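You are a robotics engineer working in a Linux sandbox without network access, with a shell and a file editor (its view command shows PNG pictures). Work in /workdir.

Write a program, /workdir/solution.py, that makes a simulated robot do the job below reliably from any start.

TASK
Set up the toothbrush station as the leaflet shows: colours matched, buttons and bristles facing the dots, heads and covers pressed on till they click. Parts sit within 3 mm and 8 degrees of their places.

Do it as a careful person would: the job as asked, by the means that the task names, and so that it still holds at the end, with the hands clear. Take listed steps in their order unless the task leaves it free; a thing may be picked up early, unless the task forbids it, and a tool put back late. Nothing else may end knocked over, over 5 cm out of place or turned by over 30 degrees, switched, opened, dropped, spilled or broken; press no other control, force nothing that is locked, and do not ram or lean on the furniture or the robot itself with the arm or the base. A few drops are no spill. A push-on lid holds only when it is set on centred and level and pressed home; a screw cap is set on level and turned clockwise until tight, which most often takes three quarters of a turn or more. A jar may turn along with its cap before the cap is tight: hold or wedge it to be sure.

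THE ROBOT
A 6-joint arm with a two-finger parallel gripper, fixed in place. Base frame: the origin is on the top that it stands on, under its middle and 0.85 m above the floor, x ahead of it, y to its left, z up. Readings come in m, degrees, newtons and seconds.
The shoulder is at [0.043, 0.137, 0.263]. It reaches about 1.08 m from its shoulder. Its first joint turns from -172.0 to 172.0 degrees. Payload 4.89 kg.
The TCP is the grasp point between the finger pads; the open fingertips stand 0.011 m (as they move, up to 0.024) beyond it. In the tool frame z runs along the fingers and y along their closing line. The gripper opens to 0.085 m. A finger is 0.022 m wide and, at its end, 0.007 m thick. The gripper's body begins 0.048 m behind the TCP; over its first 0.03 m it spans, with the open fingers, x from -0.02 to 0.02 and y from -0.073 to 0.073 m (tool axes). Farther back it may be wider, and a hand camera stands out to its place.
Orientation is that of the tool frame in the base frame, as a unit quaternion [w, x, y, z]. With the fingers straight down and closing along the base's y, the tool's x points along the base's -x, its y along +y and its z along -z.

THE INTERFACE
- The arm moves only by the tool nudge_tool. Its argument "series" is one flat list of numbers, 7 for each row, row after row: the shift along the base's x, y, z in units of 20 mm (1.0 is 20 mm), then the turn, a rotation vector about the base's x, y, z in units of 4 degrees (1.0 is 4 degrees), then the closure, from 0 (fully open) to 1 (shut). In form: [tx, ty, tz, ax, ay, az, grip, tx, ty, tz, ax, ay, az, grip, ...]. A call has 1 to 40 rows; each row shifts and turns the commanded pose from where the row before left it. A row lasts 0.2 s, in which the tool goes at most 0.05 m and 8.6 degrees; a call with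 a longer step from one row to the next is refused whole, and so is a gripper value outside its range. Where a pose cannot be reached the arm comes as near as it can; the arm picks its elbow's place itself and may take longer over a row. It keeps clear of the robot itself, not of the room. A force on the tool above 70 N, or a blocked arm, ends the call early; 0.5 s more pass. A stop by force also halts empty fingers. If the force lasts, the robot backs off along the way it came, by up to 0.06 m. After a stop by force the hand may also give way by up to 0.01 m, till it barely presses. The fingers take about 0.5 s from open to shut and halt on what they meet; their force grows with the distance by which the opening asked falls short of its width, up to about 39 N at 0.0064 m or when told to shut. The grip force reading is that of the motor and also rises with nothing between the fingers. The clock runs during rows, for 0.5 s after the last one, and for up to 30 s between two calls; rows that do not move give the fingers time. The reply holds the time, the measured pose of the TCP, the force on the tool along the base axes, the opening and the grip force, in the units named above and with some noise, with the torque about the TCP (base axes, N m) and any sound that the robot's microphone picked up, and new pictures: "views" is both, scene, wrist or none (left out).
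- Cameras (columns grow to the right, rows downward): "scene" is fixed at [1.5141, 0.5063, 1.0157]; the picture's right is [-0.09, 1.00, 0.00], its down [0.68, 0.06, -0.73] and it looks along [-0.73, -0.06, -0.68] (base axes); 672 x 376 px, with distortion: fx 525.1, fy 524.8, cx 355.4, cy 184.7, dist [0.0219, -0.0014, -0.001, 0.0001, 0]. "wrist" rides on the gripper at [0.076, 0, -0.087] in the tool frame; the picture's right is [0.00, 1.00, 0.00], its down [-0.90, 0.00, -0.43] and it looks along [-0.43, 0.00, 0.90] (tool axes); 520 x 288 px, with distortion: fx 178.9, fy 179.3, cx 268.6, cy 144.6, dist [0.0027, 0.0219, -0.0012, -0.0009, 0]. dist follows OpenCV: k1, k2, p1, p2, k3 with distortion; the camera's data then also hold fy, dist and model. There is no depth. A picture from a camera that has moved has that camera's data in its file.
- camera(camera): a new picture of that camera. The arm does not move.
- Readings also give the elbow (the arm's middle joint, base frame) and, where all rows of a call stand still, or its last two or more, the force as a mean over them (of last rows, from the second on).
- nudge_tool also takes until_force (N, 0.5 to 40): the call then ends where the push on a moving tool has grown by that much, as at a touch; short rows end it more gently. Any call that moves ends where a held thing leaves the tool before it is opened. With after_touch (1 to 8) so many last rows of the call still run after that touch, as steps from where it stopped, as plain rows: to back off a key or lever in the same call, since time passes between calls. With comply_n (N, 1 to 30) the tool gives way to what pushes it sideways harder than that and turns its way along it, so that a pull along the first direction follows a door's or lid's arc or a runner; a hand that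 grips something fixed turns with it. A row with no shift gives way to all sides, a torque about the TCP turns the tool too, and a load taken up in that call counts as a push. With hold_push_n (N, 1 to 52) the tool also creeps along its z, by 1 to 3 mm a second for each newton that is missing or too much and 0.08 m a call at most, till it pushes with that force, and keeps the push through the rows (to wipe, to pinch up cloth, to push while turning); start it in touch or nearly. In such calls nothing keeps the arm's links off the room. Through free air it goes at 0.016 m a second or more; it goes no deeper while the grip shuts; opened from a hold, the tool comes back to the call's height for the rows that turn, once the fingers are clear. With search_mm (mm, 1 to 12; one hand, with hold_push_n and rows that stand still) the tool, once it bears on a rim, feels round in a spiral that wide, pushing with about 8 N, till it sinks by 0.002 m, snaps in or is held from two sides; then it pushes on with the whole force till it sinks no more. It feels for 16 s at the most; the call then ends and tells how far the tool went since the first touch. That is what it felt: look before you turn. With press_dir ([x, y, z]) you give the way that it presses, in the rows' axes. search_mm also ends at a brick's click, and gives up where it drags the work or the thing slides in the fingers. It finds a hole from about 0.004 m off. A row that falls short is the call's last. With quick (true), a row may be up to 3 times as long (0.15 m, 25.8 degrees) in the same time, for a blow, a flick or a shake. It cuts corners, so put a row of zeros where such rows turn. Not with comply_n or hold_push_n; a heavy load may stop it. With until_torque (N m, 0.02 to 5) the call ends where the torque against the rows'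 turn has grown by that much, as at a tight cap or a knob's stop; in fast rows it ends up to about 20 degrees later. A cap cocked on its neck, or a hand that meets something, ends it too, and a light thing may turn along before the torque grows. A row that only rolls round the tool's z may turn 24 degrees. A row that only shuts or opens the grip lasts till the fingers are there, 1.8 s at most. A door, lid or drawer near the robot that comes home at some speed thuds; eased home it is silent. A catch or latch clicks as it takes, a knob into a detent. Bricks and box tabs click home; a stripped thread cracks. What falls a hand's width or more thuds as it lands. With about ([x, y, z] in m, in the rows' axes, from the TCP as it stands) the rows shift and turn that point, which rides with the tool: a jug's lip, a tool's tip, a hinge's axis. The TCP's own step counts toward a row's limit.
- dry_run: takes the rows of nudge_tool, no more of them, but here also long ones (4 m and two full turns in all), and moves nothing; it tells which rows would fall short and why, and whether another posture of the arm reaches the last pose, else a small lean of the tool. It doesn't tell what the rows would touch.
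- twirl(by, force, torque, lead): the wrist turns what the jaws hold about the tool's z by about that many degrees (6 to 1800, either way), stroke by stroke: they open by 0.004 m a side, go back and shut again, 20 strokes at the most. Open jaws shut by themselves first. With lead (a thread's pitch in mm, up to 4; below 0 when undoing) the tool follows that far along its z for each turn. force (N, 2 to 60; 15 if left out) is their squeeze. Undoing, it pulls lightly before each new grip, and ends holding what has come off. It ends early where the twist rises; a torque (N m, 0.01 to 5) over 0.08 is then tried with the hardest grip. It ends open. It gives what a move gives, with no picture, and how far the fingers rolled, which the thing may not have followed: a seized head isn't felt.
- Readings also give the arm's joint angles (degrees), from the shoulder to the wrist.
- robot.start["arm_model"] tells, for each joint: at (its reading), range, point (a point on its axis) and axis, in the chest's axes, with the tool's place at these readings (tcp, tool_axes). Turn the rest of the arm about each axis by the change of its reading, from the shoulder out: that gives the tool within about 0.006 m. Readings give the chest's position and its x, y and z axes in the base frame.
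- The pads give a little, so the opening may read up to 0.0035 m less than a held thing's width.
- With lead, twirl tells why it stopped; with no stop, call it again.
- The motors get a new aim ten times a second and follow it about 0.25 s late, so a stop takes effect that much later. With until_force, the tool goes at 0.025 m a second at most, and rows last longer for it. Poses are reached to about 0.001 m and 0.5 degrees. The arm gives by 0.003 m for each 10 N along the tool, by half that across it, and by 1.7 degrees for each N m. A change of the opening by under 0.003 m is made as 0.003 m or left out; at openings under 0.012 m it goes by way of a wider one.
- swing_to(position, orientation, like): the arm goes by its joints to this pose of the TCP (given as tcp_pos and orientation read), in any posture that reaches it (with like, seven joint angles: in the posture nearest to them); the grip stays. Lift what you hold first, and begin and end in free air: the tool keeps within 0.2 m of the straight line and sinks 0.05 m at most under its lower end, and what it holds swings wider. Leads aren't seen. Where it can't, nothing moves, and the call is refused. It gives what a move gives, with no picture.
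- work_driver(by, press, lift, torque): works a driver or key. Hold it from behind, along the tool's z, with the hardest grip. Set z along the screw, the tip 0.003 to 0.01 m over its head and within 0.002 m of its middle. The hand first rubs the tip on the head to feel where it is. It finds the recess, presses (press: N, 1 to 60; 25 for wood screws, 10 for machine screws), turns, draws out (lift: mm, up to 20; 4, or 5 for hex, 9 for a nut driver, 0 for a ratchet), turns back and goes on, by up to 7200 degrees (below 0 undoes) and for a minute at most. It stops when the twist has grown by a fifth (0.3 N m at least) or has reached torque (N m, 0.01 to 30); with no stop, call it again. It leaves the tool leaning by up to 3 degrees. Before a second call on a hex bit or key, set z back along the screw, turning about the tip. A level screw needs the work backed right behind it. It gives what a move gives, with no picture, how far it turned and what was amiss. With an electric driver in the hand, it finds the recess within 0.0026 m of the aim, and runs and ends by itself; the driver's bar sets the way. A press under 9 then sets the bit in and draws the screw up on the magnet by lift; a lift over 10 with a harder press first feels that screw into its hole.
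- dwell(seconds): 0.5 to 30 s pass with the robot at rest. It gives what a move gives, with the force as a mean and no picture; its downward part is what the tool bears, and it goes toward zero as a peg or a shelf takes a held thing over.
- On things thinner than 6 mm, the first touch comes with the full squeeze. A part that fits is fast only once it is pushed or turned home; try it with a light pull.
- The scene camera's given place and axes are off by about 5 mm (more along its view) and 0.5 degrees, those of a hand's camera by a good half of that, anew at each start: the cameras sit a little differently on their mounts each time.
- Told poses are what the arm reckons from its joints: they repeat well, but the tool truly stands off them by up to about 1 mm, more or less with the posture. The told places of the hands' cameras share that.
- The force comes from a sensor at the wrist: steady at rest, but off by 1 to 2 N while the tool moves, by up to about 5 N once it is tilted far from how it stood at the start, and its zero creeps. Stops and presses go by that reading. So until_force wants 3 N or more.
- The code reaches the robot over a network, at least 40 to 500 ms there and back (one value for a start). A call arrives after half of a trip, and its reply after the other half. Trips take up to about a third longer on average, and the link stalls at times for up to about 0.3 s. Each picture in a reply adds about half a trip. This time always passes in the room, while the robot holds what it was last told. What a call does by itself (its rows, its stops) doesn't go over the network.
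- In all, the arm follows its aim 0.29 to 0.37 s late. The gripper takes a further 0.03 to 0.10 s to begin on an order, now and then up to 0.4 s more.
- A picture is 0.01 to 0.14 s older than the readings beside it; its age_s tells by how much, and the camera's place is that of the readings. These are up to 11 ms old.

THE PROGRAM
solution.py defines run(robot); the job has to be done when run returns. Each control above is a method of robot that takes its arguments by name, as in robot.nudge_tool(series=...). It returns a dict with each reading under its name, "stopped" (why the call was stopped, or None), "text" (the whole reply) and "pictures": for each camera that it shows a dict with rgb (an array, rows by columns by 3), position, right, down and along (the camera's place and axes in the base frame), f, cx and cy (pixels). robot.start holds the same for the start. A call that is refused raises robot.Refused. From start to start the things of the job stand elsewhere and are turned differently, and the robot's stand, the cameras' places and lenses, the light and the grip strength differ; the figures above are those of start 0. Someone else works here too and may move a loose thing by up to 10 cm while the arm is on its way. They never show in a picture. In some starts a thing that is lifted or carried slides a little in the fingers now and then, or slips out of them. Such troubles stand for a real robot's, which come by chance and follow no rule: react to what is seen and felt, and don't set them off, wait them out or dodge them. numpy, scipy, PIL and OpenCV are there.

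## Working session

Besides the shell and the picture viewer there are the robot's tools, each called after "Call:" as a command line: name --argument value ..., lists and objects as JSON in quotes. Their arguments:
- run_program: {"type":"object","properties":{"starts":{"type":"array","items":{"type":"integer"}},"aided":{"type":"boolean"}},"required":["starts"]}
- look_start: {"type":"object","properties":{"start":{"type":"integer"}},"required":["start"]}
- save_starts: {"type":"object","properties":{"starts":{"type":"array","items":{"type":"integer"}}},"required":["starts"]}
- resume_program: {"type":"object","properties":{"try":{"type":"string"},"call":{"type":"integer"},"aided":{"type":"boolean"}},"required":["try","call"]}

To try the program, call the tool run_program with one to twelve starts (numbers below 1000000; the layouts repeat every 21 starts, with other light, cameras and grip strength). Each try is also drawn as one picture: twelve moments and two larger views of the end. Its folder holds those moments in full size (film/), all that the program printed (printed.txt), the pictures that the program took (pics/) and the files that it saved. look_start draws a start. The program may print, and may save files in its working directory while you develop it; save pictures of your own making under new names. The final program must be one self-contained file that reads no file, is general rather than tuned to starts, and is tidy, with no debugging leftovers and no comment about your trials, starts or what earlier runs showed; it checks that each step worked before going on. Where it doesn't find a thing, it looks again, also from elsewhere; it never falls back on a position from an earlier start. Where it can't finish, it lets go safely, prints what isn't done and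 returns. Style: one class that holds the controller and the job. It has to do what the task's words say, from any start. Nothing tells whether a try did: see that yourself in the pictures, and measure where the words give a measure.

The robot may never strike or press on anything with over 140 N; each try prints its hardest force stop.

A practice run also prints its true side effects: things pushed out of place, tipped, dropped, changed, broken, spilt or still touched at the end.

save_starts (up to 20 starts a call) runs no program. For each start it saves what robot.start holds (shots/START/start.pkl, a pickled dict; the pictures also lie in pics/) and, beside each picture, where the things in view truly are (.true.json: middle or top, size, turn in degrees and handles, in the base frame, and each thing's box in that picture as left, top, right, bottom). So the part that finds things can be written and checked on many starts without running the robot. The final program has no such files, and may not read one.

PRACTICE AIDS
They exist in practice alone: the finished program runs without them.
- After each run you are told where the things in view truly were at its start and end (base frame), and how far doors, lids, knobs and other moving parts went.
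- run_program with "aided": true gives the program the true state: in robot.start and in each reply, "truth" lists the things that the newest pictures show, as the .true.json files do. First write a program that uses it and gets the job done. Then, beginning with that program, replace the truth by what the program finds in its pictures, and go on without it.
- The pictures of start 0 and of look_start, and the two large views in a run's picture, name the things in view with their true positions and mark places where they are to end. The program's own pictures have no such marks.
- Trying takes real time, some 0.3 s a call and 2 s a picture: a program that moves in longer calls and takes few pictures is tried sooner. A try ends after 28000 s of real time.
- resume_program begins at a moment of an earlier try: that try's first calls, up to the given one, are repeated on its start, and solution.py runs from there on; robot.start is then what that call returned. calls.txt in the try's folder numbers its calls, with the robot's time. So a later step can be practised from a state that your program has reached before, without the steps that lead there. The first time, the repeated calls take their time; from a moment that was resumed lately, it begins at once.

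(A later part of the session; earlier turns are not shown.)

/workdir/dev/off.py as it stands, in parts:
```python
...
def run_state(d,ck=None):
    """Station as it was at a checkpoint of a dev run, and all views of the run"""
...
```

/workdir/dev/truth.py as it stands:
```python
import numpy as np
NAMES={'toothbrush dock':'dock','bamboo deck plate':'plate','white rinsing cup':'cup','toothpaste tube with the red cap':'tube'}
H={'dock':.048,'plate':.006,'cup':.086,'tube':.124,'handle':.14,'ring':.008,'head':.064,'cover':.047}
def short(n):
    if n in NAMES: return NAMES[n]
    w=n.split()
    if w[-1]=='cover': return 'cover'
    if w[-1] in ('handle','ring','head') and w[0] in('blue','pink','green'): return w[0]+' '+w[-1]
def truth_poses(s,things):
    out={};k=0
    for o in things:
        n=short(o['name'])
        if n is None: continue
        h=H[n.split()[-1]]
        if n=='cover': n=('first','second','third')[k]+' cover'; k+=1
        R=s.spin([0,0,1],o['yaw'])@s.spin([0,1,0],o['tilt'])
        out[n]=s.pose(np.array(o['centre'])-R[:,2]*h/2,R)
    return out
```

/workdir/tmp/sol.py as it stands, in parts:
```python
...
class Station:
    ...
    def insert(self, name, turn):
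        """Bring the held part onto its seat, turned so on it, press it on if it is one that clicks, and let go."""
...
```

```bash
cd /workdir; grep -n "pink head\|blue head" runs/019_start19/dev.log | head -20; echo; sed -n '/ck install blue head/,/ck install green head/p' runs/019_start19/dev.log | cut -c1-220 | head -80
```

```text
16:[23 81s]   found blue head err[ 0.2  0.7 -0. ] y-3 t1/0
17:[23 81s]   found pink head err[ 0.2  1.4 -0. ] y2 t1/0
108:[254 602s] !!! MOVED blue head [330. -41.  38.] -> [334. -42.  38.] -2.0 0
109:[254 602s] !!! MOVED pink head [400. -44.  38.] -> [404. -45.  38.] -2.0 0
145:[344 791s] == ck install blue head
147:[355 815s] locate blue head 3 share 0.79 n327 margin 0.32 err[ 0.5  1.5 -0. ] y-1 t0/0
148:[355 815s] take blue head 9.5 0.015 (0.014, 15, True)
149:[358 823s] examine blue head 4 share 0.79 n416 err[0.5 1.5 0.1] y-1 t1/0
150:[365 837s] load blue head kept err[1.3 0.5 0.2] y-1 t1/2 | fit err[1.1 0.8 0.2] y-4 t1/2 share 0.49 n118
152:[367 842s] load blue head kept err[ 0.3 -1.1 -0.3] y-1 t1/3 | fit err[ 0.3 -0.5 -0.3] y-4 t2/3 share 0.45 n119
153:[370 849s] touch blue head 16.8
154:[373 854s] touch blue head 13.4
157:[378 865s] == ck install pink head
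159:[389 891s] locate pink head 3 share 0.77 n345 margin 0.27 err[-0.1  1.6 -0. ] y-2 t0/0
160:[389 891s] take pink head 9.5 0.015 (0.014, 0, False)
161:[392 900s] examine pink head 4 share 0.70 n482 err[0.  1.7 0.2] y34 t1/1
162:[395 906s] SETBACK the hand met something on its way to the pink head ['heard: snap']
165:[408 937s] locate pink head 3 share 0.12 n339 margin 0.00 err[10.4 20.4 -0. ] y26 t0/0
166:[416 957s] detect pink head (np.float64(0.75), 238, 'err[ 1.7  1.1 -0. ] y7 t0/0')
167:[422 975s] locate pink head 3 share 0.83 n338 margin 0.33 err[ 1.1  1.3 -0. ] y-0 t1/0

[344 791s] == ck install blue head
[349 801s] examine blue handle 2 share 0.76 n234 err[-0.1  0.3 -0.2] y-1 t0/0
[355 815s] locate blue head 3 share 0.79 n327 margin 0.32 err[ 0.5  1.5 -0. ] y-1 t0/0
[355 815s] take blue head 9.5 0.015 (0.014, 15, True)
[358 823s] examine blue head 4 share 0.79 n416 err[0.5 1.5 0.1] y-1 t1/0
[365 837s] load blue head kept err[1.3 0.5 0.2] y-1 t1/2 | fit err[1.1 0.8 0.2] y-4 t1/2 share 0.49 n118
[365 837s]   gap 0.0136 40.3
[367 842s] load blue head kept err[ 0.3 -1.1 -0.3] y-1 t1/3 | fit err[ 0.3 -0.5 -0.3] y-4 t2/3 share 0.45 n119
[370 849s] touch blue head 16.8
[373 854s] touch blue head 13.4
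[374 856s] push 24 False -8.6mm [0.69, 0.4, 16.57] 
[375 860s] push 38 True -5.2mm [-0.45, 0.2, 33.29] 
[378 865s] == ck install pink head
[383 878s] examine pink handle 2 share 0.81 n223 err[-0.2  1.  -0.1] y-1 t0/0
[389 891s] locate pink head 3 share 0.77 n345 margin 0.27 err[-0.1  1.6 -0. ] y-2 t0/0
[389 891s] take pink head 9.5 0.015 (0.014, 0, False)
[392 900s] examine pink head 4 share 0.70 n482 err[0.  1.7 0.2] y34 t1/1
[395 906s] SETBACK the hand met something on its way to the pink head ['heard: snap']
[400 920s] !!! MOVED green head [474. -47.  38.] -> [467. -66.  38.] -3.0 0
[402 925s] examine pink handle 2 share 0.86 n207 err[ 0.2  1.4 -0.1] y-1 t0/0
[408 937s] locate pink head 3 share 0.12 n339 margin 0.00 err[10.4 20.4 -0. ] y26 t0/0
[416 957s] detect pink head (np.float64(0.75), 238, 'err[ 1.7  1.1 -0. ] y7 t0/0')
[422 975s] locate pink head 3 share 0.83 n338 margin 0.33 err[ 1.1  1.3 -0. ] y-0 t1/0
[422 975s] take pink head 9.5 0.015 (0.014, 0, False)
[425 980s] examine pink head 4 share 0.84 n463 err[1.2 1.3 0.1] y-2 t1/0
[432 995s] load pink head kept err[ 1.   1.  -0.2] y2 t1/1 | fit err[ 0.8  1.  -0.2] y1 t1/1 share 0.69 n113
[432 995s]   gap 0.0136 40.5
[434 1000s] load pink head kept err[ 0.6  0.3 -0.3] y2 t0/1 | fit err[ 0.8  0.7 -0.3] y1 t1/1 share 0.68 n113
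[437 1007s] touch pink head 13.1
[438 1010s] push 24 False -9.3mm [-0.05, 0.58, 16.75] 
[439 1013s] push 38 True -4.4mm [-1.12, 0.51, 34.1] 
[442 1019s] == ck install green head
```

```bash
cd /workdir; for n in 9 11 12 14 17 18 20 28 5 15; do echo "--- $n"; grep -B4 -m1 "met something on its way to the .* head" runs/019_start$n/dev.log | cut -c1-200; done
```

```text
--- 9
[354 794s] locate pink head 3 share 0.76 n341 margin 0.28 err[ 0.8 -0.6 -0.1] y-1 t0/0
[354 794s] take pink head 9.5 0.015 (0.014, 0, False)
[357 803s] gone? pink head False share 0.41 n139
[357 803s] examine pink head 4 share 0.66 n477 err[-1.2 -1.5 -0.3] y19 t1/4
[360 809s] SETBACK the hand met something on its way to the pink head ['heard: snap']
--- 11
[471 1057s] locate pink head 3 share 0.81 n351 margin 0.27 err[ 0.6  0.7 -0.1] y-1 t0/0
[471 1057s] take pink head 9.5 0.015 (0.014, 0, False)
[474 1064s] !!! MOVED green head [473. -49.  38.] -> [472. -56.  38.] -4.0 0
[474 1064s] examine pink head 4 share 0.59 n492 err[-0.3  4.7 -0.3] y-1 t0/5
[477 1069s] SETBACK the hand met something on its way to the pink head ['heard: snap']
--- 12
[472 938s] !!! MOVED pink head [410.  20.  38.] -> [408.   8.  38.] 1.0 0
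[472 938s] !!! MOVED green head [480.  23.  38.] -> [478.  12.  38.] 5.0 0
[472 938s] gone? blue head False share 0.31 n87
[472 938s] examine blue head 4 share 0.62 n435 err[ 2.7 13.1 -0.2] y-3 t0/0
[475 944s] SETBACK the hand met something on its way to the blue head []
--- 14
[389 938s] locate pink head 3 share 0.81 n340 margin 0.31 err[-0.3 -0.7 -0.1] y-0 t0/0
[389 938s] take pink head 9.5 0.015 (0.014, 0, False)
[392 947s] gone? pink head False share 0.41 n133
[392 947s] examine pink head 4 share 0.68 n482 err[-0.1 -1.6 -0.3] y21 t1/4
[395 954s] SETBACK the hand met something on its way to the pink head ['heard: snap']
--- 17
[440 1015s] examine green handle 2 share 0.83 n220 err[-0.6 -0.3 -0.5] y-1 t1/0
[446 1028s] locate green head 3 share 0.86 n314 margin 0.32 err[-0.7 -0.  -0.1] y-1 t0/0
[446 1028s] take green head 9.5 0.015 (0.014, 0, False)
[449 1036s] examine green head 4 share 0.73 n456 err[-0.6 -0.7 -0.2] y7 t1/1
[452 1043s] SETBACK the hand met something on its way to the green head ['heard: snap']
--- 18
--- 20
[353 780s] !!! MOVED pink head [394. -36.  38.] -> [376. -42.  38.] 29.0 0
[353 780s] !!! MOVED green head [464. -37.  38.] -> [446. -46.  38.] 0.0 0
[353 780s] gone? blue head False share 0.32 n120
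[353 780s] examine blue head 4 share 0.58 n468 err[19.7  4.2  0.1] y-7 t1/3
[356 786s] SETBACK the hand met something on its way to the blue head []
--- 28
[543 1231s] take pink head 9.5 0.015 (0.014, 0, False)
[546 1241s] !!! MOVED green head [ 318. -324.   38.] -> [ 312. -328.   38.] -41.0 0
[546 1241s] gone? pink head False share 0.50 n129
[546 1241s] examine pink head 4 share 0.59 n475 err[5.9 5.  0. ] y47 t0/1
[549 1246s] SETBACK the hand met something on its way to the pink head ['heard: snap']
--- 5
--- 15
[466 1140s] !!! MOVED cover0 [856.  35.  30.] -> [820. -62.  13.] -165.0 90
[466 1140s] !!! MOVED cover2 [956.  34.  30.] -> [974. -25.  30.] 15.0 0
[466 1140s] gone? green head False share 0.31 n75
[466 1140s] examine green head 4 share 0.63 n434 err[ -9.9 -78.7 -42. ] y-178 t1/7
[469 1148s] SETBACK the hand met something on its way to the green head ['heard: snap']
```

```bash
cd /workdir; for n in 11 17 18 14 20 25 28 12; do echo "--- $n"; grep "VERDICT" runs/019_start$n/dev.log | cut -c1-300; done; echo; sed -n '/ck install blue handle/,/ck install pink handle/p' runs/019_start14/dev.log | cut -c1-200;  sed -n '/ck install blue handle/,/ck install pink handle/p' runs/019_start20/dev.log | cut -c1-200; sed -n '/ck install tube/,/ck .* \(cover\|handle\)/p' runs/019_start25/dev.log | cut -c1-200
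```

```text
--- 11
[689 1571s] VERDICT ppla 0.0/0 | ccup 0.2 | ttub 1.1/1 | bhan 0.6/2 | phan 1.3/0 | ghan 1.0/2 | brin 0.6 | prin 1.3 | grin 1.0 | bhea 1.5/1 | phea 1.3/-1 | ghea 1.2/8!! | fcov 0.6 | scov 1.3 | tcov 1.0
--- 17
[571 1347s] VERDICT ppla 1.0/-1 | ccup 0.1 | ttub 1.2/3 | bhan 0.7/1 | phan 0.4/1 | ghan 1.3/-2 | brin 0.7 | prin 0.4 | grin 1.3 | bhea 0.7/1 | phea 0.4/1 | ghea 0.3/-9!! | fcov 0.7 | scov 1.1 | tcov 0.3
--- 18
[641 1642s] VERDICT ppla 1.0/0 | ccup 0.2 | ttub 0.8/0 | bhan 0.9/-1 | phan 1.0/-1 | ghan 0.9/2 | brin 0.9 | prin 1.0 | grin 0.9 | bhea 0.9/-5 | phea 1.0/9!! | ghea 0.9/4 | fcov 0.9 | scov 1.0 | tcov 0.9
--- 14
[618 1532s] VERDICT ppla 1.0/0 | ccup 1.4 | ttub 0.3/-1 | bhan 0.4/8!! | phan 0.7/-3 | ghan 0.7/3 | brin 0.4 | prin 0.7 | grin 0.6 | bhea 0.4/8!! | phea 0.7/-4 | ghea 0.6/2 | fcov 0.4 | scov 0.7 | tcov 0.7
--- 20
[560 1336s] VERDICT ppla 0.0/0 | ccup 0.9 | ttub 0.4/-1 | bhan 0.7/8!! | phan 0.6/0 | ghan 1.9/0 | brin 0.7 | prin 1.4 | grin 1.3 | bhea 0.7/7 | phea 135.8/-129 t87!! | ghea 290.5/-65!! | fcov 291.9!! | scov 257.1!! | tcov 233.7!!
--- 25
[587 1329s] VERDICT ppla 0.0/0 | ccup 1.6 | ttub 2.1/-12!! | bhan 1.0/0 | phan 0.8/0 | ghan 0.7/1 | brin 1.0 | prin 0.8 | grin 0.9 | bhea 1.0/1 | phea 0.8/2 | ghea 1.7/2 | fcov 1.0 | scov 61.3!! | tcov 123.3!!
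--- 28
[776 1772s] VERDICT ppla 1.0/0 | ccup 2.1 | ttub 1.4/0 | bhan 1.3/2 | phan 0.9/1 | ghan 1.4/-1 | brin 1.3 | prin 0.9 | grin 1.4 | bhea 1.5/0 | phea 1.8/-6 | ghea 1.4/0 | fcov 1.3 | scov 0.9 | tcov 1.4
--- 12
[784 1627s] VERDICT ppla 1.0/0 | ccup 0.6 | ttub 0.5/2 | bhan 0.2/1 | phan 0.9/1 | ghan 0.8/0 | brin 0.2 | prin 1.0 | grin 0.8 | bhea 0.2/0 | phea 1.0/1 | ghea 0.8/-7 | fcov 0.2 | scov 0.9 | tcov 0.8

[167 419s] == ck install blue handle
[172 436s] locate blue handle 2 share 0.97 n236 margin 0.18 err[ 0.3 -1.9 -0.1] y-3 t0/0
[172 436s] take blue handle 9.5 0.102 (0.014, 0, False)
[175 444s] examine blue handle 3 share 0.91 n362 err[ 0.2 -1.9 -0.1] y-1 t0/0
[181 456s] load blue handle kept err[ 0.1 -1.   0.3] y-1 t0/1 | fit err[ 0.5 -1.2  0.3] y-1 t1/1 share 0.83 n116
[181 456s]   gap 0.0236 45.2
[183 463s] load blue handle kept err[-1.3  0.5 -0.4] y-2 t0/0 | fit err[-0.8  0.3 -0.2] y-1 t2/0 share 0.71 n115
[183 463s] examine plate 1 share 0.85 n89 err[ 2.1 -1.5  0.2] y1 t0/0
[185 469s] touch blue handle -0.3
[193 483s] locate blue handle 2 share 0.84 n253 margin 0.10 err[ 0.8 -1.2 -0.6] y-1 t0/0
[193 483s] off seat blue handle 1.5mm 0.6deg
[193 483s] == ck install pink handle
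[133 280s] == ck install blue handle
[138 290s] locate blue handle 2 share 0.99 n237 margin 0.18 err[ 0.3  0.2 -0. ] y-2 t0/0
[138 290s] take blue handle 9.5 0.102 (0.014, 0, False)
[141 301s] examine blue handle 3 share 0.96 n338 err[ 0.2 -0.2 -0. ] y-2 t0/0
[148 313s] load blue handle kept err[-0.4 -0.3  0.7] y-2 t0/1 | fit err[ 0.1 -0.5  0.6] y-2 t1/1 share 0.70 n84
[148 313s]   gap 0.0232 41.0
[150 319s] load blue handle kept err[0.7 0.2 0.5] y-1 t0/1 | fit err[1.1 0.6 0.4] y-2 t0/1 share 0.81 n84
[150 319s] examine plate 1 share 0.99 n156 err[0.3 1.  0.1] y-0 t0/0
[152 324s] touch blue handle -0.3
[160 338s] locate blue handle 2 share 0.86 n225 margin 0.08 err[ 0.1  0.8 -0.6] y1 t0/0
[160 338s] off seat blue handle 0.9mm 2.5deg
[160 338s] == ck install pink handle
[82 184s] == ck install tube
[87 197s] locate tube 2 share 0.77 n316 margin 0.15 err[-1.3 -0.3 -0.1] y-1 t0/0
[87 197s] take tube 9.5 0.066 (0.014, 45, False)
[90 206s] examine tube 3 share 0.75 n474 err[-0.6 -0.2 -1. ] y-1 t0/0
[102 224s] load tube kept err[-1.3  0.4 -0.3] y-1 t0/0 | fit err[-1.3  0.3 -0.4] y1 t1/0 share 0.37 n104
[102 224s]   gap 0.0216 20.6
[104 230s] load tube kept err[-0.9  0.4 -0.6] y1 t0/1 | fit err[-0.8  0.4 -0.6] y1 t1/1 share 0.31 n105
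[104 230s] examine plate 1 share 0.73 n66 err[ 0.   0.4 -0.1] y-0 t0/0
[106 235s] touch tube 0.4
[116 251s] locate tube 3 share 0.81 n383 margin 0.20 err[-1.   0.2 -0.2] y-0 t0/0
[116 251s] off seat tube 0.9mm 1.1deg
[116 251s] == ck stand_up third cover
```

```bash
cd /workdir; cat > tmp/t50.py <<'E'
import sys; sys.path.insert(0,'/workdir/dev')
from off import *
from truth import short
def timeline(d,names):
    s,V=run_state(d); last={}
    for v in V:
        for o in v.truth or []:
            n=short(o['name'])
            if n in names:
                k=(round(o['yaw']),round(o['tilt']),tuple(np.round(np.array(o['centre'])*1000)))
                if n not in last or abs(last[n][0]-k[0])>1 or np.abs(np.array(last[n][2])-k[2]).max()>1: print(v.n,n,k[0],k[1],np.array(k[2])); last[n]=k
timeline(sys.argv[1],sys.argv[2:])
E
for a in "14 blue+handle" "20 blue+handle" "25 tube" "11 green+head" "17 green+head" "18 pink+head" "12 green+head" "28 pink+head"; do set -- $a; echo "--- $a"; python tmp/t50.py runs/019_start$1 "${2/+/ }" dock; done
```

```text
--- 14 blue+handle
3 dock -103 0 [733. -57.  24.]
3 blue handle 6 0 [408.  22.  76.]
181 blue handle 6 1 [408.  21. 130.]
183 blue handle -102 0 [715.   8. 130.]
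191 blue handle -101 0 [714.  12.  84.]
563 blue handle -95 0 [713.  11.  84.]
--- 20 blue+handle
3 dock 77 0 [640. -35.  24.]
3 blue handle 2 0 [407.  27.  76.]
148 blue handle 2 1 [407.  27. 130.]
150 blue handle 78 1 [ 658. -102.  130.]
158 blue handle 78 0 [ 659. -103.   84.]
518 blue handle 83 0 [ 660. -104.   84.]
--- 25 tube
3 dock -38 0 [ 489. -492.   24.]
3 tube -45 0 [ 753. -785.   68.]
102 tube -45 0 [ 753. -785.  123.]
104 tube -40 1 [ 541. -498.  122.]
112 tube -40 0 [ 542. -498.   76.]
142 dock -38 0 [ 486. -491.   24.]
142 tube -50 0 [ 539. -499.   76.]
--- 11 green+head
3 dock 20 0 [681. -22.  24.]
3 green head -3 0 [473. -48.  38.]
474 green head -4 0 [472. -56.  38.]
482 green head -4 0 [474. -57.  38.]
493 green head 14 0 [486. -32.  38.]
506 green head 13 2 [486. -34.  38.]
508 green head 7 0 [486. -32.  38.]
560 green head -9 5 [485. -31.  38.]
568 green head -22 0 [488. -26.  38.]
580 green head -23 0 [493. -28.  38.]
587 green head -15 1 [489. -30.  92.]
589 green head 27 1 [755. -35. 205.]
605 green head 28 0 [752. -34. 166.]
--- 17 green+head
3 dock 49 0 [476. 407.  24.]
3 green head 42 0 [356. 285.  38.]
449 green head 35 1 [356. 286.  38.]
457 green head 27 0 [354. 291.  38.]
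475 green head 24 1 [354. 292.  93.]
477 green head 44 2 [543. 432. 205.]
488 green head 40 0 [544. 431. 166.]
--- 18 pink+head
3 dock -156 0 [687. -41.  24.]
3 pink head -1 0 [421. -43.  38.]
17 dock -154 0 [711. -22.  24.]
446 pink head 7 3 [418. -48.  38.]
453 pink head 10 2 [422. -42.  93.]
455 pink head -145 2 [696.  11. 205.]
469 pink head -145 1 [696.  10. 166.]
--- 12 green+head
3 dock -109 0 [685.   3.  24.]
3 green head 2 0 [480.  23.  38.]
17 dock -110 0 [634. -21.  24.]
472 green head 5 0 [478.  12.  38.]
480 green head 4 0 [471.  24.  38.]
491 green head 5 0 [466.  10.  38.]
565 green head 5 0 [469.   8.  38.]
621 green head -69 15 [391.  -9.  70.]
626 green head -37 0 [404.  -9.  38.]
632 green head -42 0 [404.  -9.  38.]
648 green head -41 0 [414.  -7.  38.]
651 green head 1 9 [375. -63.  91.]
656 green head 98 0 [382. -59.  38.]
688 green head 97 1 [382. -58.  92.]
690 green head -114 2 [582. -67. 205.]
701 green head -117 0 [580. -68. 166.]
--- 28 pink+head
3 dock 133 0 [ 444. -438.   24.]
3 pink head -42 0 [ 278. -263.   38.]
470 pink head -22 0 [ 265. -269.   38.]
527 pink head -24 0 [ 273. -282.   38.]
529 pink head -24 0 [ 268. -281.   38.]
531 pink head -23 0 [ 266. -277.   38.]
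546 pink head -70 1 [ 260. -282.   38.]
554 pink head -73 0 [ 245. -285.   38.]
579 pink head -65 0 [ 246. -264.   38.]
617 pink head -65 2 [ 247. -263.   93.]
619 pink head 132 2 [ 470. -415.  207.]
630 pink head 127 1 [ 470. -414.  166.]
```

```bash
cd /workdir; sed -n '/^\[5[0-9][0-9] /p' runs/019_start14/dev.log | cut -c1-170 | sed -n 1,45p; echo; sed -n '/^\[\(11[6-9]\|1[2-5][0-9]\) /p' runs/019_start25/dev.log | cut -c1-200
```

```text
[500 1239s] examine green handle 2 share 0.70 n244 err[ 1.3 -0.7 -0.9] y-0 t1/0
[506 1256s] locate green head 3 share 0.75 n324 margin 0.32 err[ 0.6 -1.4  0. ] y1 t1/0
[506 1256s] take green head 9.5 0.015 (0.014, 0, False)
[509 1264s] examine green head 4 share 0.72 n454 err[ 0.6 -1.4  0.4] y0 t1/0
[516 1279s] load green head kept err[ 0.7 -0.1  0.4] y-1 t1/1 | fit err[ 0.7 -0.6  0.5] y-0 t0/1 share 0.51 n126
[516 1279s]   gap 0.0137 44.8
[518 1285s] load green head kept err[ 0.6  0.8 -0.2] y-0 t0/2 | fit err[ 0.9  0.4 -0.2] y0 t1/2 share 0.41 n123
[521 1292s] touch green head 17.5
[524 1296s] touch green head 18.6
[527 1300s] touch green head 14.2
[528 1303s] push 24 True -13.3mm [-0.78, -0.39, 15.19] 
[531 1309s] == ck install first cover
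[536 1322s] examine blue handle 2 share 0.78 n231 err[ 0.4 -0.8 -0.5] y-2 t1/0
[541 1343s] locate first cover 2 share 0.73 n140 margin 0.27 err[ 0.1  0.1 -0.5] t1/0
[541 1343s] take first cover 9.5 0.032 (0.014, 15, False)
[544 1350s] examine first cover 3 share 0.80 n210 err[ 0.5  0.1 -2. ] t4/0
[551 1365s] load first cover kept err[ 0.5  0.4 -2.2] t4/1 | fit err[ 2.   0.  -1.4] t3/1 share 0.71 n72
[551 1365s]   gap 0.0253 45.2
[553 1370s] load first cover kept err[ 0.2 -0.1 -1.8] t0/4 | fit err[ 1.5 -0.6 -1.2] t1/4 share 0.69 n72
[556 1379s] touch first cover -0.1
[557 1382s] push 24 True -1.9mm [-0.94, -0.35, 20.24] 
[560 1388s] == ck install second cover
[565 1398s] examine pink handle 2 share 0.78 n231 err[-0.2 -0.5 -0.4] y0 t1/0
[570 1418s] locate second cover 2 share 0.72 n140 margin 0.25 err[ 0.3  0.1 -0.5] t1/0
[570 1418s] take second cover 9.5 0.032 (0.014, 0, False)
[573 1425s] examine second cover 3 share 0.86 n210 err[ 0.5  0.2 -2.3] t1/0
[580 1440s] load second cover kept err[ 0.2 -0.3 -1.9] t1/1 | fit err[ 1.2 -0.4 -1.7] t2/1 share 0.67 n70
[580 1440s]   gap 0.0253 44.8
[582 1445s] load second cover kept err[ 1.   0.4 -1.6] t0/1 | fit err[ 2.6 -0.  -1.2] t1/1 share 0.56 n70
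[584 1451s] touch second cover -0.7
[585 1454s] push 24 True -1.3mm [-1.47, -0.05, 20.47] 
[588 1460s] == ck install third cover
[593 1472s] examine green handle 2 share 0.79 n244 err[-0.  -0.6 -0.9] y-0 t1/0
[597 1485s] locate third cover 2 share 0.70 n110 margin 0.25 err[ 0.9 -0.5 -0.5] t0/0
[597 1485s] take third cover 9.5 0.032 (0.014, 0, False)

[116 251s] locate tube 3 share 0.81 n383 margin 0.20 err[-1.   0.2 -0.2] y-0 t0/0
[116 251s] off seat tube 0.9mm 1.1deg
[116 251s] == ck stand_up third cover
[121 263s] locate third cover 2 share 0.93 n131 margin 0.19 err[-1.   1.   0.2] t90/90
[121 263s] take third cover -3.0 0.032 (0.014, 55, True)
[124 273s] examine third cover 3 share 0.89 n178 err[-1.1  1.1 -0.1] t89/90
[131 285s] load third cover kept err[-0.8  0.5  0.3] t89/90 | fit err[-0.6  0.2  0.8] t91/90 share 0.43 n70
[131 285s]   gap 0.0253 45.2
[133 291s] load third cover kept err[-0.7 -0.8  0.4] t0/1 | fit err[-1.2 -1.9 -0.6] t2/1 share 0.57 n70
[144 312s] locate third cover 2 share 0.71 n110 margin 0.26 err[-0.5  0.4 -0.5] t0/0
[144 312s] == ck install blue handle
[149 324s] locate blue handle 2 share 0.91 n247 margin 0.10 err[-1.5 -0.  -0.1] y0 t0/0
[149 324s] take blue handle 9.5 0.102 (0.014, 0, False)
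[152 330s] examine blue handle 3 share 0.93 n348 err[-1.4 -0.  -0.1] y-0 t0/0
[159 342s] load blue handle kept err[ 0.4  0.2 -0.2] y-0 t0/1 | fit err[ 0.1 -0.3 -0.2] y-0 t0/1 share 0.75 n91
[159 342s]   gap 0.0237 44.0
```

```bash
cd /workdir; sed -n '/^\[\(49\|50\|51\|52\)[0-9] /p' runs/019_start20/dev.log | cut -c1-170; head -c 1500 runs/019_start25/calls.log; cat dev/devtools.py
```

```text
[490 1115s] detect pink head (np.float64(0.78), 268, 'err[0.8 0.2 0.3] y3 t89/87')
[494 1131s] locate pink head 2 share 0.66 n188 margin 0.10 err[0.4 0.3 0.6] y0 t87/87
[494 1131s] SETBACK the hand can't get at the pink head ['heard: thud']
[501 1156s] examine pink handle 2 share 0.67 n215 err[ 1.6  0.1 -0.2] y-1 t0/0
[505 1162s] locate pink head 2 share 0.56 n127 margin 0.01 err[ 0.3 -0.3  0.7] y-2 t87/87
[509 1176s] locate pink head 4 share 0.64 n395 margin 0.02 err[0.  0.2 0.3] y-1 t86/87
[509 1176s] SETBACK the hand can't get at the pink head ['heard: thud']
[516 1202s] examine pink handle 2 share 0.80 n232 err[ 1.3  0.6 -0.2] y-1 t0/0
[520 1218s] locate pink head 2 share 0.62 n190 margin 0.11 err[0.9 1.1 0.2] y-0 t87/87
[520 1218s] SETBACK the hand can't get at the pink head ['heard: thud']
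[527 1242s] examine pink handle 2 share 0.63 n213 err[ 1.4  0.4 -0.2] y-1 t0/0
1 1.8 6  [0.3635, -0.246, 0.3601] F [0.4, -0.5, -1.0]  g 0.0851 0.1  
2 6.1 18  [0.494, -0.5426, 0.4503] F [-0.4, 0.6, 0.1] [-0.02, 0.43, 0.07] g 0.0851 0.1  
3 cam
4 9.6 13  [0.4657, -0.4549, 0.2501] F [-0.5, 0.3, -0.1] [-0.31, 0.02, -0.28] g 0.0851 0.0  
5 cam
6 12.9 13  [0.608, -0.5945, 0.2499] F [-0.9, 0.5, 0.3] [-0.49, 0.18, 0.22] g 0.0851 0.0  
7 cam
8 15.7 10  [0.6726, -0.6983, 0.2264] F [-0.2, -0.2, -0.4] [0.09, -0.25, -0.11] g 0.0851 0.1  
9 cam
10 22.6 31  [0.2889, -0.2852, 0.2501] F [-0.6, -0.9, 0.3] [-0.5, -0.56, 0.16] g 0.0851 0.1  
11 cam
12 59.0 28  [0.6572, -0.6662, 0.1186] F [-0.2, 0.2, -0.5] [-0.12, -0.02, -0.45] g 0.0851 0.1  
13 cam
14 63.1 17  [0.4866, -0.4907, 0.2197] F [-0.3, 0.3, -0.4] [-0.19, 0.27, -0.38] g 0.0851 0.1  
15 cam
16 65.6 9  [0.4868, -0.4909, 0.11] F [0.0, 0.0, 0.0] [-0.09, -0.24, -0.49] g 0.0851 0.1  
17 cam
18 69.8 17  [0.4865, -0.4914, 0.1099] F [0.1, 0.3, 0.0] [-0.06, 0.15, 0.14] g 0.0851 0.1  
19 cam
20 74.1 18  [0.4875, -0.4918, 0.1099] F [-0.8, 0.4, 0.2] [-0.5, 0.28, 0.17] g 0.0851 0.1  
21 cam
22 78.3 17  [0.4864, -0.4916, 0.1098] F [0.1, 0.0, -0.5] [-0.07, -0.01, -0.36] g 0.0851 0.1  
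23 cam
24 80.0 2  [0.4864, -0.4916, 0.1098] F [-0.4, -0.2, -0.2] [-0.07, -0.02, -0.38] g 0.0851 0.0  
25 83.3 13  [0.6334, -0.6442, 0.1051] F [-0.3, 0.3, -1.1] [-0.26, 0.3, -0.56] g 0.0851 0.0  
26 cam
27 87.9 19  [0.6829, -0.6414, 0.1041] F [-0.3, 1.3, 0.2] [-0.23, 1.24, 0.15] g 0.0851 0.1  
28 cam
29 89.8 2  [0.6829, -0.6415, 0.1041] F [-0.4, 1.3,import numpy as np,pickle,time,sys
from truth import *
np.set_printoptions(precision=1,suppress=True,linewidth=200)
def setup(s,P):
    s.poses=P; hd=round(s.heading(P['plate'])/45)*45; c=sum(P[k+' ring'][:3,3] for k in ('blue','pink','green'))/3; B=s.upright([0,0,0],hd)
    v=(c@B[:3,1]+P['plate'][:3,3]@B[:3,1])/2+0.085; u=(P['plate'][:3,3]@B[:3,0]+c@B[:3,0])/2-0.675
    s.bench=s.upright(s.apply(B,[u,v,0]),hd)
    s.fixtures['leaflet']=[(s.bench@s.pose([.68,.165,.135],s.spin([1,0,0],-26)),np.array([.225,.015,.16]),False)]
    s.fixtures['clutter']=[(s.bench@s.pose([.3,.25,.08]),np.array([.17,.16,.08]),False)]
    P['tray']=P['plate']@s.pose([.042,.035,0]); P['tray'][2,3]=0
    P['rack']=s.upright(c*[1,1,0],s.heading(P['blue ring']))@s.pose([0,.06,0]); P['dock'][2,3]=0
def d6(s,A,B):
    """A relative to B, mm and degrees, in B's axes"""
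    from scipy.spatial.transform import Rotation
    D=np.linalg.inv(B)@A; return np.r_[D[:3,3]*1000,Rotation.from_matrix(D[:3,:3]).as_rotvec(degrees=True)]
class Logged:
    def __init__(s,r): s.r=r; s.start=r.start; s.Refused=r.Refused; s.n=0; s.f=open('calls.log','w'); s.last=None
    def __getattr__(s,k):
        def call(**a):
            x=getattr(s.r,k)(**a); s.n+=1; s.last=x
            if k=='camera': print(s.n,'cam',file=s.f,flush=True); return x
            known=('time_s','tcp_pos','orient','ft_','finger_','joint','elbow','chest','mean force','stopped')
            extra=[l for l in x['text'].splitlines() if not l.startswith(known)]
            print(s.n,x['time_s'],len(a.get('series',[]))//7,{q:v for q,v in a.items() if q!='series'} or '',x['tcp_pos'],'F',x['ft_force'],x.get('mean force',''),'g',x['finger_gap'],x['finger_force'],(x['stopped'] or '')[:70],extra or '',file=s.f,flush=True)
            return x
        return call
def save(s,n,tag=''):
    pickle.dump({k:v for k,v in s.__dict__.items() if k not in('robot','models') and not callable(v)},open(f'ck_{n}.pkl','wb')); print(f'[{n}] {tag}')
def restore(s,path):
    d=pickle.load(open(path,'rb'))
    for k in('reading','tool','gap'): d.pop(k,None)
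    s.__dict__.update(d)
```

```bash
cd /workdir; sed -n '124,146p' runs/019_start25/calls.log | cut -c1-230; echo; sed -n '549,564p' runs/019_start14/calls.log | cut -c1-230; grep -n "second cover" runs/019_start25/dev.log | cut -c1-170 | head -24
```

```text
124 cam
125 275.2 7  [0.6882, -0.5547, 0.075] F [0.0, -0.1, -0.3] [-0.43, 0.21, -0.46] g 0.04 0.1  
126 277.1 6  [0.6881, -0.5553, 0.0762] F [-0.7, 0.4, 0.0] [-0.8, 0.2, 0.13] g 0.04 0.0  
127 279.7 10 {'until_force': 6} [0.6893, -0.556, 0.0411] F [-0.4, 0.1, -0.4] [-0.5, 0.08, -0.64] g 0.04 0.0  
128 281.0 2  [0.6894, -0.5559, 0.0414] F [-0.9, 0.0, 0.4] [-0.77, 0.15, -0.07] g 0.0253 44.6  
129 282.8 6  [0.6892, -0.5558, 0.0708] F [-1.2, 0.9, -1.1]  g 0.0253 44.1  
130 284.9 7  [0.6891, -0.5556, 0.0956] F [-0.7, -0.2, -0.8] [-0.75, -0.27, -0.91] g 0.0253 45.2  
131 cam
132 291.4 28  [0.6292, -0.5077, 0.0866] F [-2.6, -0.6, -2.4] [-2.34, -0.63, -2.58] g 0.0253 44.5  
133 cam
134 293.6 7  [0.6293, -0.5078, 0.0618] F [-1.9, -0.6, -1.9] [-1.96, -0.54, -1.68] g 0.0253 44.6  
135 295.4 6  [0.6286, -0.5074, 0.0619] F [-2.9, -0.6, -1.5] [-2.83, -0.75, -1.5] g 0.0253 44.5  
136 297.2 7 {'until_force': 4} [0.6276, -0.5075, 0.0475] F [-2.9, 0.1, -0.6]  g 0.0253 44.8 stopped in row 6: the force on the tool changed by as much as was aske 
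137 298.5 2  [0.6296, -0.5078, 0.0477] F [1.5, -2.0, -1.5] [1.19, -1.55, -1.39] g 0.0391 0.0  
138 299.9 4  [0.6285, -0.5072, 0.067] F [-3.0, 0.1, -2.1]  g 0.04 0.0  
139 301.4 4  [0.6284, -0.5072, 0.1076] F [-2.6, -0.3, -2.4]  g 0.04 0.2  
140 302.8 2  [0.6284, -0.5072, 0.1074] F [-2.2, -0.4, -2.3] [-2.29, -0.43, -2.2] g 0.0851 0.0  
141 306.1 13  [0.6472, -0.52, 0.0764] F [0.1, 0.8, -0.1] [0.17, 0.55, -0.39] g 0.0851 0.0  
142 cam
143 312.0 25  [0.6406, -0.4835, 0.0869] F [-0.4, -0.7, -0.6] [-0.42, -0.41, -0.62] g 0.0851 0.2  
144 cam
145 313.2 2  [0.6406, -0.4835, 0.0868] F [-0.7, -0.3, -0.7] [-0.59, -0.44, -0.61] g 0.0851 0.2  
146 319.5 27  [0.3031, -0.2503, 0.1594] F [-0.8, -0.6, -0.5] [-0.79, -0.67, -0.72] g 0.0851 0.1  

549 1362.2 6  [0.9603, 0.0537, 0.0801] F [0.1, -0.4, -1.3]  g 0.0253 45.3  
550 1364.6 7  [0.9601, 0.0537, 0.1043] F [-0.2, 0.0, -1.2] [-0.26, 0.04, -0.97] g 0.0253 45.2  
551 cam
552 1370.0 18  [0.7113, 0.0106, 0.264] F [0.5, -0.4, -1.0] [0.0, -0.34, -0.77] g 0.0253 45.0  
553 cam
554 1373.0 7  [0.7111, 0.0105, 0.2478] F [-0.2, -0.8, -0.3] [-0.28, -0.62, -0.38] g 0.0253 44.7  
555 1375.2 6  [0.7117, 0.0104, 0.2486] F [-0.2, -0.3, -0.3] [-0.18, -0.57, -0.49] g 0.0253 44.6  
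556 1379.0 15 {'until_force': 4} [0.7124, 0.0105, 0.2042] F [0.0, -0.3, 1.1]  g 0.0253 45.1 stopped in row 14: the force on the tool changed by as much as was ask 
557 1382.1 10 {'hold_push_n': 24, 'press_dir': [0, 0, -1]} [0.7133, 0.0096, 0.2023] F [-1.0, -0.8, 25.3] [-0.94, -0.35, 20.24] g 0.0253 44.1  ['heard: snap']
558 1384.2 2  [0.7132, 0.01, 0.2018] F [-0.3, -0.2, -0.6] [-0.37, -0.07, -0.36] g 0.0401 0.1  
559 1386.0 4  [0.7113, 0.01, 0.21] F [0.0, -0.1, -1.4]  g 0.0401 0.0  
560 1387.8 4  [0.7114, 0.0104, 0.2497] F [0.1, -0.3, -1.1]  g 0.0401 0.0  
561 1389.4 2  [0.7114, 0.0103, 0.2497] F [-0.2, -0.4, -1.1] [-0.04, -0.36, -1.11] g 0.0851 0.0  
562 1393.2 13  [0.6614, -0.0388, 0.1535] F [-0.1, -0.5, 0.2] [-0.15, -0.35, -0.09] g 0.0851 0.0  
563 cam
564 1398.5 18  [0.6258, -0.067, 0.1243] F [-0.1, 0.0, -0.6] [0.18, 0.12, -0.51] g 0.0851 0.1  
20:[23 78s]   found second cover err[-1.3  2.4 -0.6] t1/0
174:[441 934s] == ck install second cover
176:[450 958s] locate second cover 2 share 0.01 n140 margin 0.06 err[ 58.9 -18.3   5.4] t179/180
177:[458 974s] detect second cover (np.float64(0.65), 198, 'err[-1.3  1.1 -0.5] t180/180')
178:[462 986s] locate second cover 2 share 0.83 n138 margin 0.32 err[-0.4  1.2 -0.5] t180/180
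179:[462 986s] take second cover 5.0 0.032 (0.007, 135, False)
180:[465 998s] examine second cover 3 share 0.78 n176 err[-0.4  0.8 -1.2] t179/180
181:[468 1005s] SETBACK the hand met something on its way to the second cover ['heard: snap']
183:[479 1037s] locate second cover 2 share 0.84 n140 margin 0.67 err[-0.8  1.  -0.5] t180/180
184:[479 1037s] take second cover -3.0 0.032 (0.014, 135, True)
185:[482 1046s] examine second cover 3 share 0.80 n210 err[-0.9  0.8  0.1] t179/180
186:[484 1050s] SETBACK the hand met something on its way to the second cover ['heard: snap']
188:[496 1082s] locate second cover 2 share 0.84 n140 margin 0.78 err[-0.9  0.9 -0.4] t180/180
189:[496 1082s] take second cover -3.0 0.032 (0.007, 135, True)
190:[499 1092s] examine second cover 3 share 0.83 n210 err[-1.   0.5  0.7] t180/180
191:[501 1097s] SETBACK the hand met something on its way to the second cover ['heard: snap']
193:[512 1125s] locate second cover 2 share 0.80 n140 margin 0.71 err[-0.9  0.9 -0.4] t180/180
194:[512 1125s] take second cover -3.0 0.032 (0.014, 135, True)
195:[515 1135s] examine second cover 3 share 0.80 n210 err[-0.9  0.6  0.4] t179/180
196:[518 1142s] SETBACK the hand met something on its way to the second cover ['heard: snap']
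198:[529 1171s] locate second cover 2 share 0.85 n140 margin 0.76 err[-0.9  1.  -0.5] t180/180
199:[529 1171s] take second cover -3.0 0.032 (0.014, 135, True)
200:[532 1180s] examine second cover 3 share 0.80 n210 err[-1.   0.8  0.2] t179/180
201:[534 1184s] SETBACK the hand met something on its way to the second cover ['heard: snap']
```

```bash
cd /workdir; grep -n "cover\|MOVED" runs/019_start25/dev.log | cut -c1-170 | head -40; sed -n '459,485p' runs/019_start25/calls.log | cut -c1-230; cat > tmp/t51.py <<'E'
import sys; sys.path.insert(0,'/workdir/dev')
from off import *
from truth import short
s,V=run_state(sys.argv[1]); seen=[]
for v in V:
    for o in v.truth or []:
        if short(o['name'])=='cover':
            k=np.r_[np.array(o['centre'])*1000,o['tilt']]
            if all(np.abs(k-q).max()>2 for q in seen): seen.append(k); print(v.n,k)
E
python tmp/t51.py runs/019_start25
```

```text
19:[23 78s]   found first cover err[-0.3  1.8 -0.6] t1/0
20:[23 78s]   found second cover err[-1.3  2.4 -0.6] t1/0
21:[23 78s]   found third cover err[-1.4  0.5 -1.8] t91/90
26:[38 105s] !!! MOVED cover1 [ 707. -576.   19.] -> [ 701. -578.   19.] -166.0 90
56:[116 251s] == ck stand_up third cover
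57:[121 263s] locate third cover 2 share 0.93 n131 margin 0.19 err[-1.   1.   0.2] t90/90
58:[121 263s] take third cover -3.0 0.032 (0.014, 55, True)
59:[124 273s] examine third cover 3 share 0.89 n178 err[-1.1  1.1 -0.1] t89/90
60:[131 285s] load third cover kept err[-0.8  0.5  0.3] t89/90 | fit err[-0.6  0.2  0.8] t91/90 share 0.43 n70
62:[133 291s] load third cover kept err[-0.7 -0.8  0.4] t0/1 | fit err[-1.2 -1.9 -0.6] t2/1 share 0.57 n70
63:[144 312s] locate third cover 2 share 0.71 n110 margin 0.26 err[-0.5  0.4 -0.5] t0/0
164:[413 871s] == ck install first cover
166:[422 895s] locate first cover 2 share 0.96 n112 margin 0.38 err[-0.3  0.2 -0.6] t1/0
167:[422 895s] take first cover 9.5 0.032 (0.014, 15, False)
168:[425 901s] examine first cover 3 share 0.74 n182 err[-0.1 -0.5 -1.3] t1/0
169:[432 914s] load first cover kept err[ 0.6  0.1 -0.7] t1/0 | fit err[ 0.5  0.1 -0.9] t0/0 share 0.78 n72
171:[434 919s] load first cover kept err[-0.3  0.2 -0.5] t0/1 | fit err[-0.1 -0.  -0.6] t0/1 share 0.65 n72
172:[437 926s] touch first cover 1.2
174:[441 934s] == ck install second cover
176:[450 958s] locate second cover 2 share 0.01 n140 margin 0.06 err[ 58.9 -18.3   5.4] t179/180
177:[458 974s] detect second cover (np.float64(0.65), 198, 'err[-1.3  1.1 -0.5] t180/180')
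178:[462 986s] locate second cover 2 share 0.83 n138 margin 0.32 err[-0.4  1.2 -0.5] t180/180
179:[462 986s] take second cover 5.0 0.032 (0.007, 135, False)
180:[465 998s] examine second cover 3 share 0.78 n176 err[-0.4  0.8 -1.2] t179/180
181:[468 1005s] SETBACK the hand met something on its way to the second cover ['heard: snap']
183:[479 1037s] locate second cover 2 share 0.84 n140 margin 0.67 err[-0.8  1.  -0.5] t180/180
184:[479 1037s] take second cover -3.0 0.032 (0.014, 135, True)
185:[482 1046s] examine second cover 3 share 0.80 n210 err[-0.9  0.8  0.1] t179/180
186:[484 1050s] SETBACK the hand met something on its way to the second cover ['heard: snap']
188:[496 1082s] locate second cover 2 share 0.84 n140 margin 0.78 err[-0.9  0.9 -0.4] t180/180
189:[496 1082s] take second cover -3.0 0.032 (0.007, 135, True)
190:[499 1092s] examine second cover 3 share 0.83 n210 err[-1.   0.5  0.7] t180/180
191:[501 1097s] SETBACK the hand met something on its way to the second cover ['heard: snap']
193:[512 1125s] locate second cover 2 share 0.80 n140 margin 0.71 err[-0.9  0.9 -0.4] t180/180
194:[512 1125s] take second cover -3.0 0.032 (0.014, 135, True)
195:[515 1135s] examine second cover 3 share 0.80 n210 err[-0.9  0.6  0.4] t179/180
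196:[518 1142s] SETBACK the hand met something on its way to the second cover ['heard: snap']
198:[529 1171s] locate second cover 2 share 0.85 n140 margin 0.76 err[-0.9  1.  -0.5] t180/180
199:[529 1171s] take second cover -3.0 0.032 (0.014, 135, True)
200:[532 1180s] examine second cover 3 share 0.80 n210 err[-1.   0.8  0.2] t179/180
459 980.2 25  [0.635, -0.4953, 0.0721] F [-0.4, -0.6, 0.1] [-0.15, -0.72, -0.11] g 0.0849 0.0  
460 cam
461 986.3 26  [0.6275, -0.515, 0.0749] F [0.9, -0.9, 0.6] [0.75, -0.68, 0.37] g 0.0849 0.0  
462 cam
463 993.4 2  [0.6275, -0.515, 0.0749] F [0.5, -0.9, 0.8] [0.65, -0.6, 0.53] g 0.0331 0.1  
464 997.9 19  [0.6255, -0.5254, 0.0776] F [-0.6, -0.9, -1.3] [-1.13, -0.64, -0.89] g 0.0331 0.1  
465 cam
466 1000.6 8  [0.626, -0.5265, 0.0521] F [-1.6, -0.3, -0.5] [-1.47, -0.28, -0.88] g 0.0331 0.0  
467 1002.7 7  [0.6258, -0.5278, 0.0638] F [-1.5, -0.1, -0.3] [-1.37, -0.37, -0.34] g 0.0331 0.0  
468 1005.2 10 {'until_force': 6} [0.6262, -0.5276, 0.0318] F [-1.3, 1.0, 0.3] [-3.2, 1.36, 5.51] g 0.0329 0.0 stopped in row 10: the force on the tool changed by as much as was ask 
469 1006.2 2  [0.6261, -0.5276, 0.0318] F [-1.3, 0.9, -0.4] [-1.33, 0.9, -0.33] g 0.0329 0.0  
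470 1008.4 3 {'until_force': 10} [0.6261, -0.5282, 0.0711] F [-1.2, -0.6, -1.1]  g 0.0331 0.1  
471 1009.9 2  [0.626, -0.5284, 0.0717] F [-1.3, -1.1, -0.7] [-1.29, -0.87, -0.69] g 0.0851 0.1  
472 1018.8 39  [0.4433, -0.5996, 0.1195] F [-2.6, -0.7, -1.7] [-2.76, -0.57, -1.67] g 0.0849 0.0  
473 cam
474 1025.0 27  [0.394, -0.539, 0.1364] F [-2.8, -0.9, -2.1] [-2.82, -0.88, -1.81] g 0.0851 0.0  
475 cam
476 1032.0 30  [0.6293, -0.5113, 0.0858] F [-1.1, -1.2, 0.1] [-0.75, -1.26, -0.11] g 0.0851 0.0  
477 cam
478 1037.3 22  [0.6302, -0.526, 0.0851] F [-0.5, -0.4, -0.8] [-0.5, -0.21, -1.01] g 0.0849 0.0  
479 cam
480 1043.3 2  [0.6302, -0.526, 0.0851] F [-0.4, -0.1, -1.0] [-0.51, -0.28, -1.04] g 0.04 0.0  
481 1045.8 9  [0.6251, -0.5329, 0.0935] F [-1.5, -0.7, -1.3] [-1.31, -0.63, -0.88] g 0.04 0.0  
482 cam
483 1048.1 7  [0.6248, -0.5328, 0.0692] F [-1.8, -0.1, -0.6] [-1.62, -0.05, -0.78] g 0.04 0.0  
484 1050.4 9 {'until_force': 6} [0.625, -0.5333, 0.0361] F [-1.8, -0.8, 0.4] [-1.72, -1.39, 3.78] g 0.04 0.0 stopped in row 9: the force on the tool changed by as much as was aske 
485 1051.4 2  [0.6251, -0.5333, 0.0361] F [-2.2, -0.8, 0.0] [-1.87, -0.7, -0.02] g 0.04 0.0  
3 [ 685. -539.   30.    0.]
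3 [ 707. -576.   19.   90.]
3 [ 755. -609.   30.    0.]
38 [ 701. -578.   19.   90.]
131 [ 684. -538.   84.    0.]
131 [ 701. -577.   73.   90.]
133 [ 630. -495.  105.   89.]
133 [ 639. -486.   63.    1.]
142 [ 627. -515.   24.  180.]
142 [ 637. -486.   24.    0.]
432 [ 754. -609.   85.    0.]
434 [ 415. -481.  242.    1.]
444 [ 416. -481.  182.    0.]
462 [ 606. -440.   24.    0.]
```

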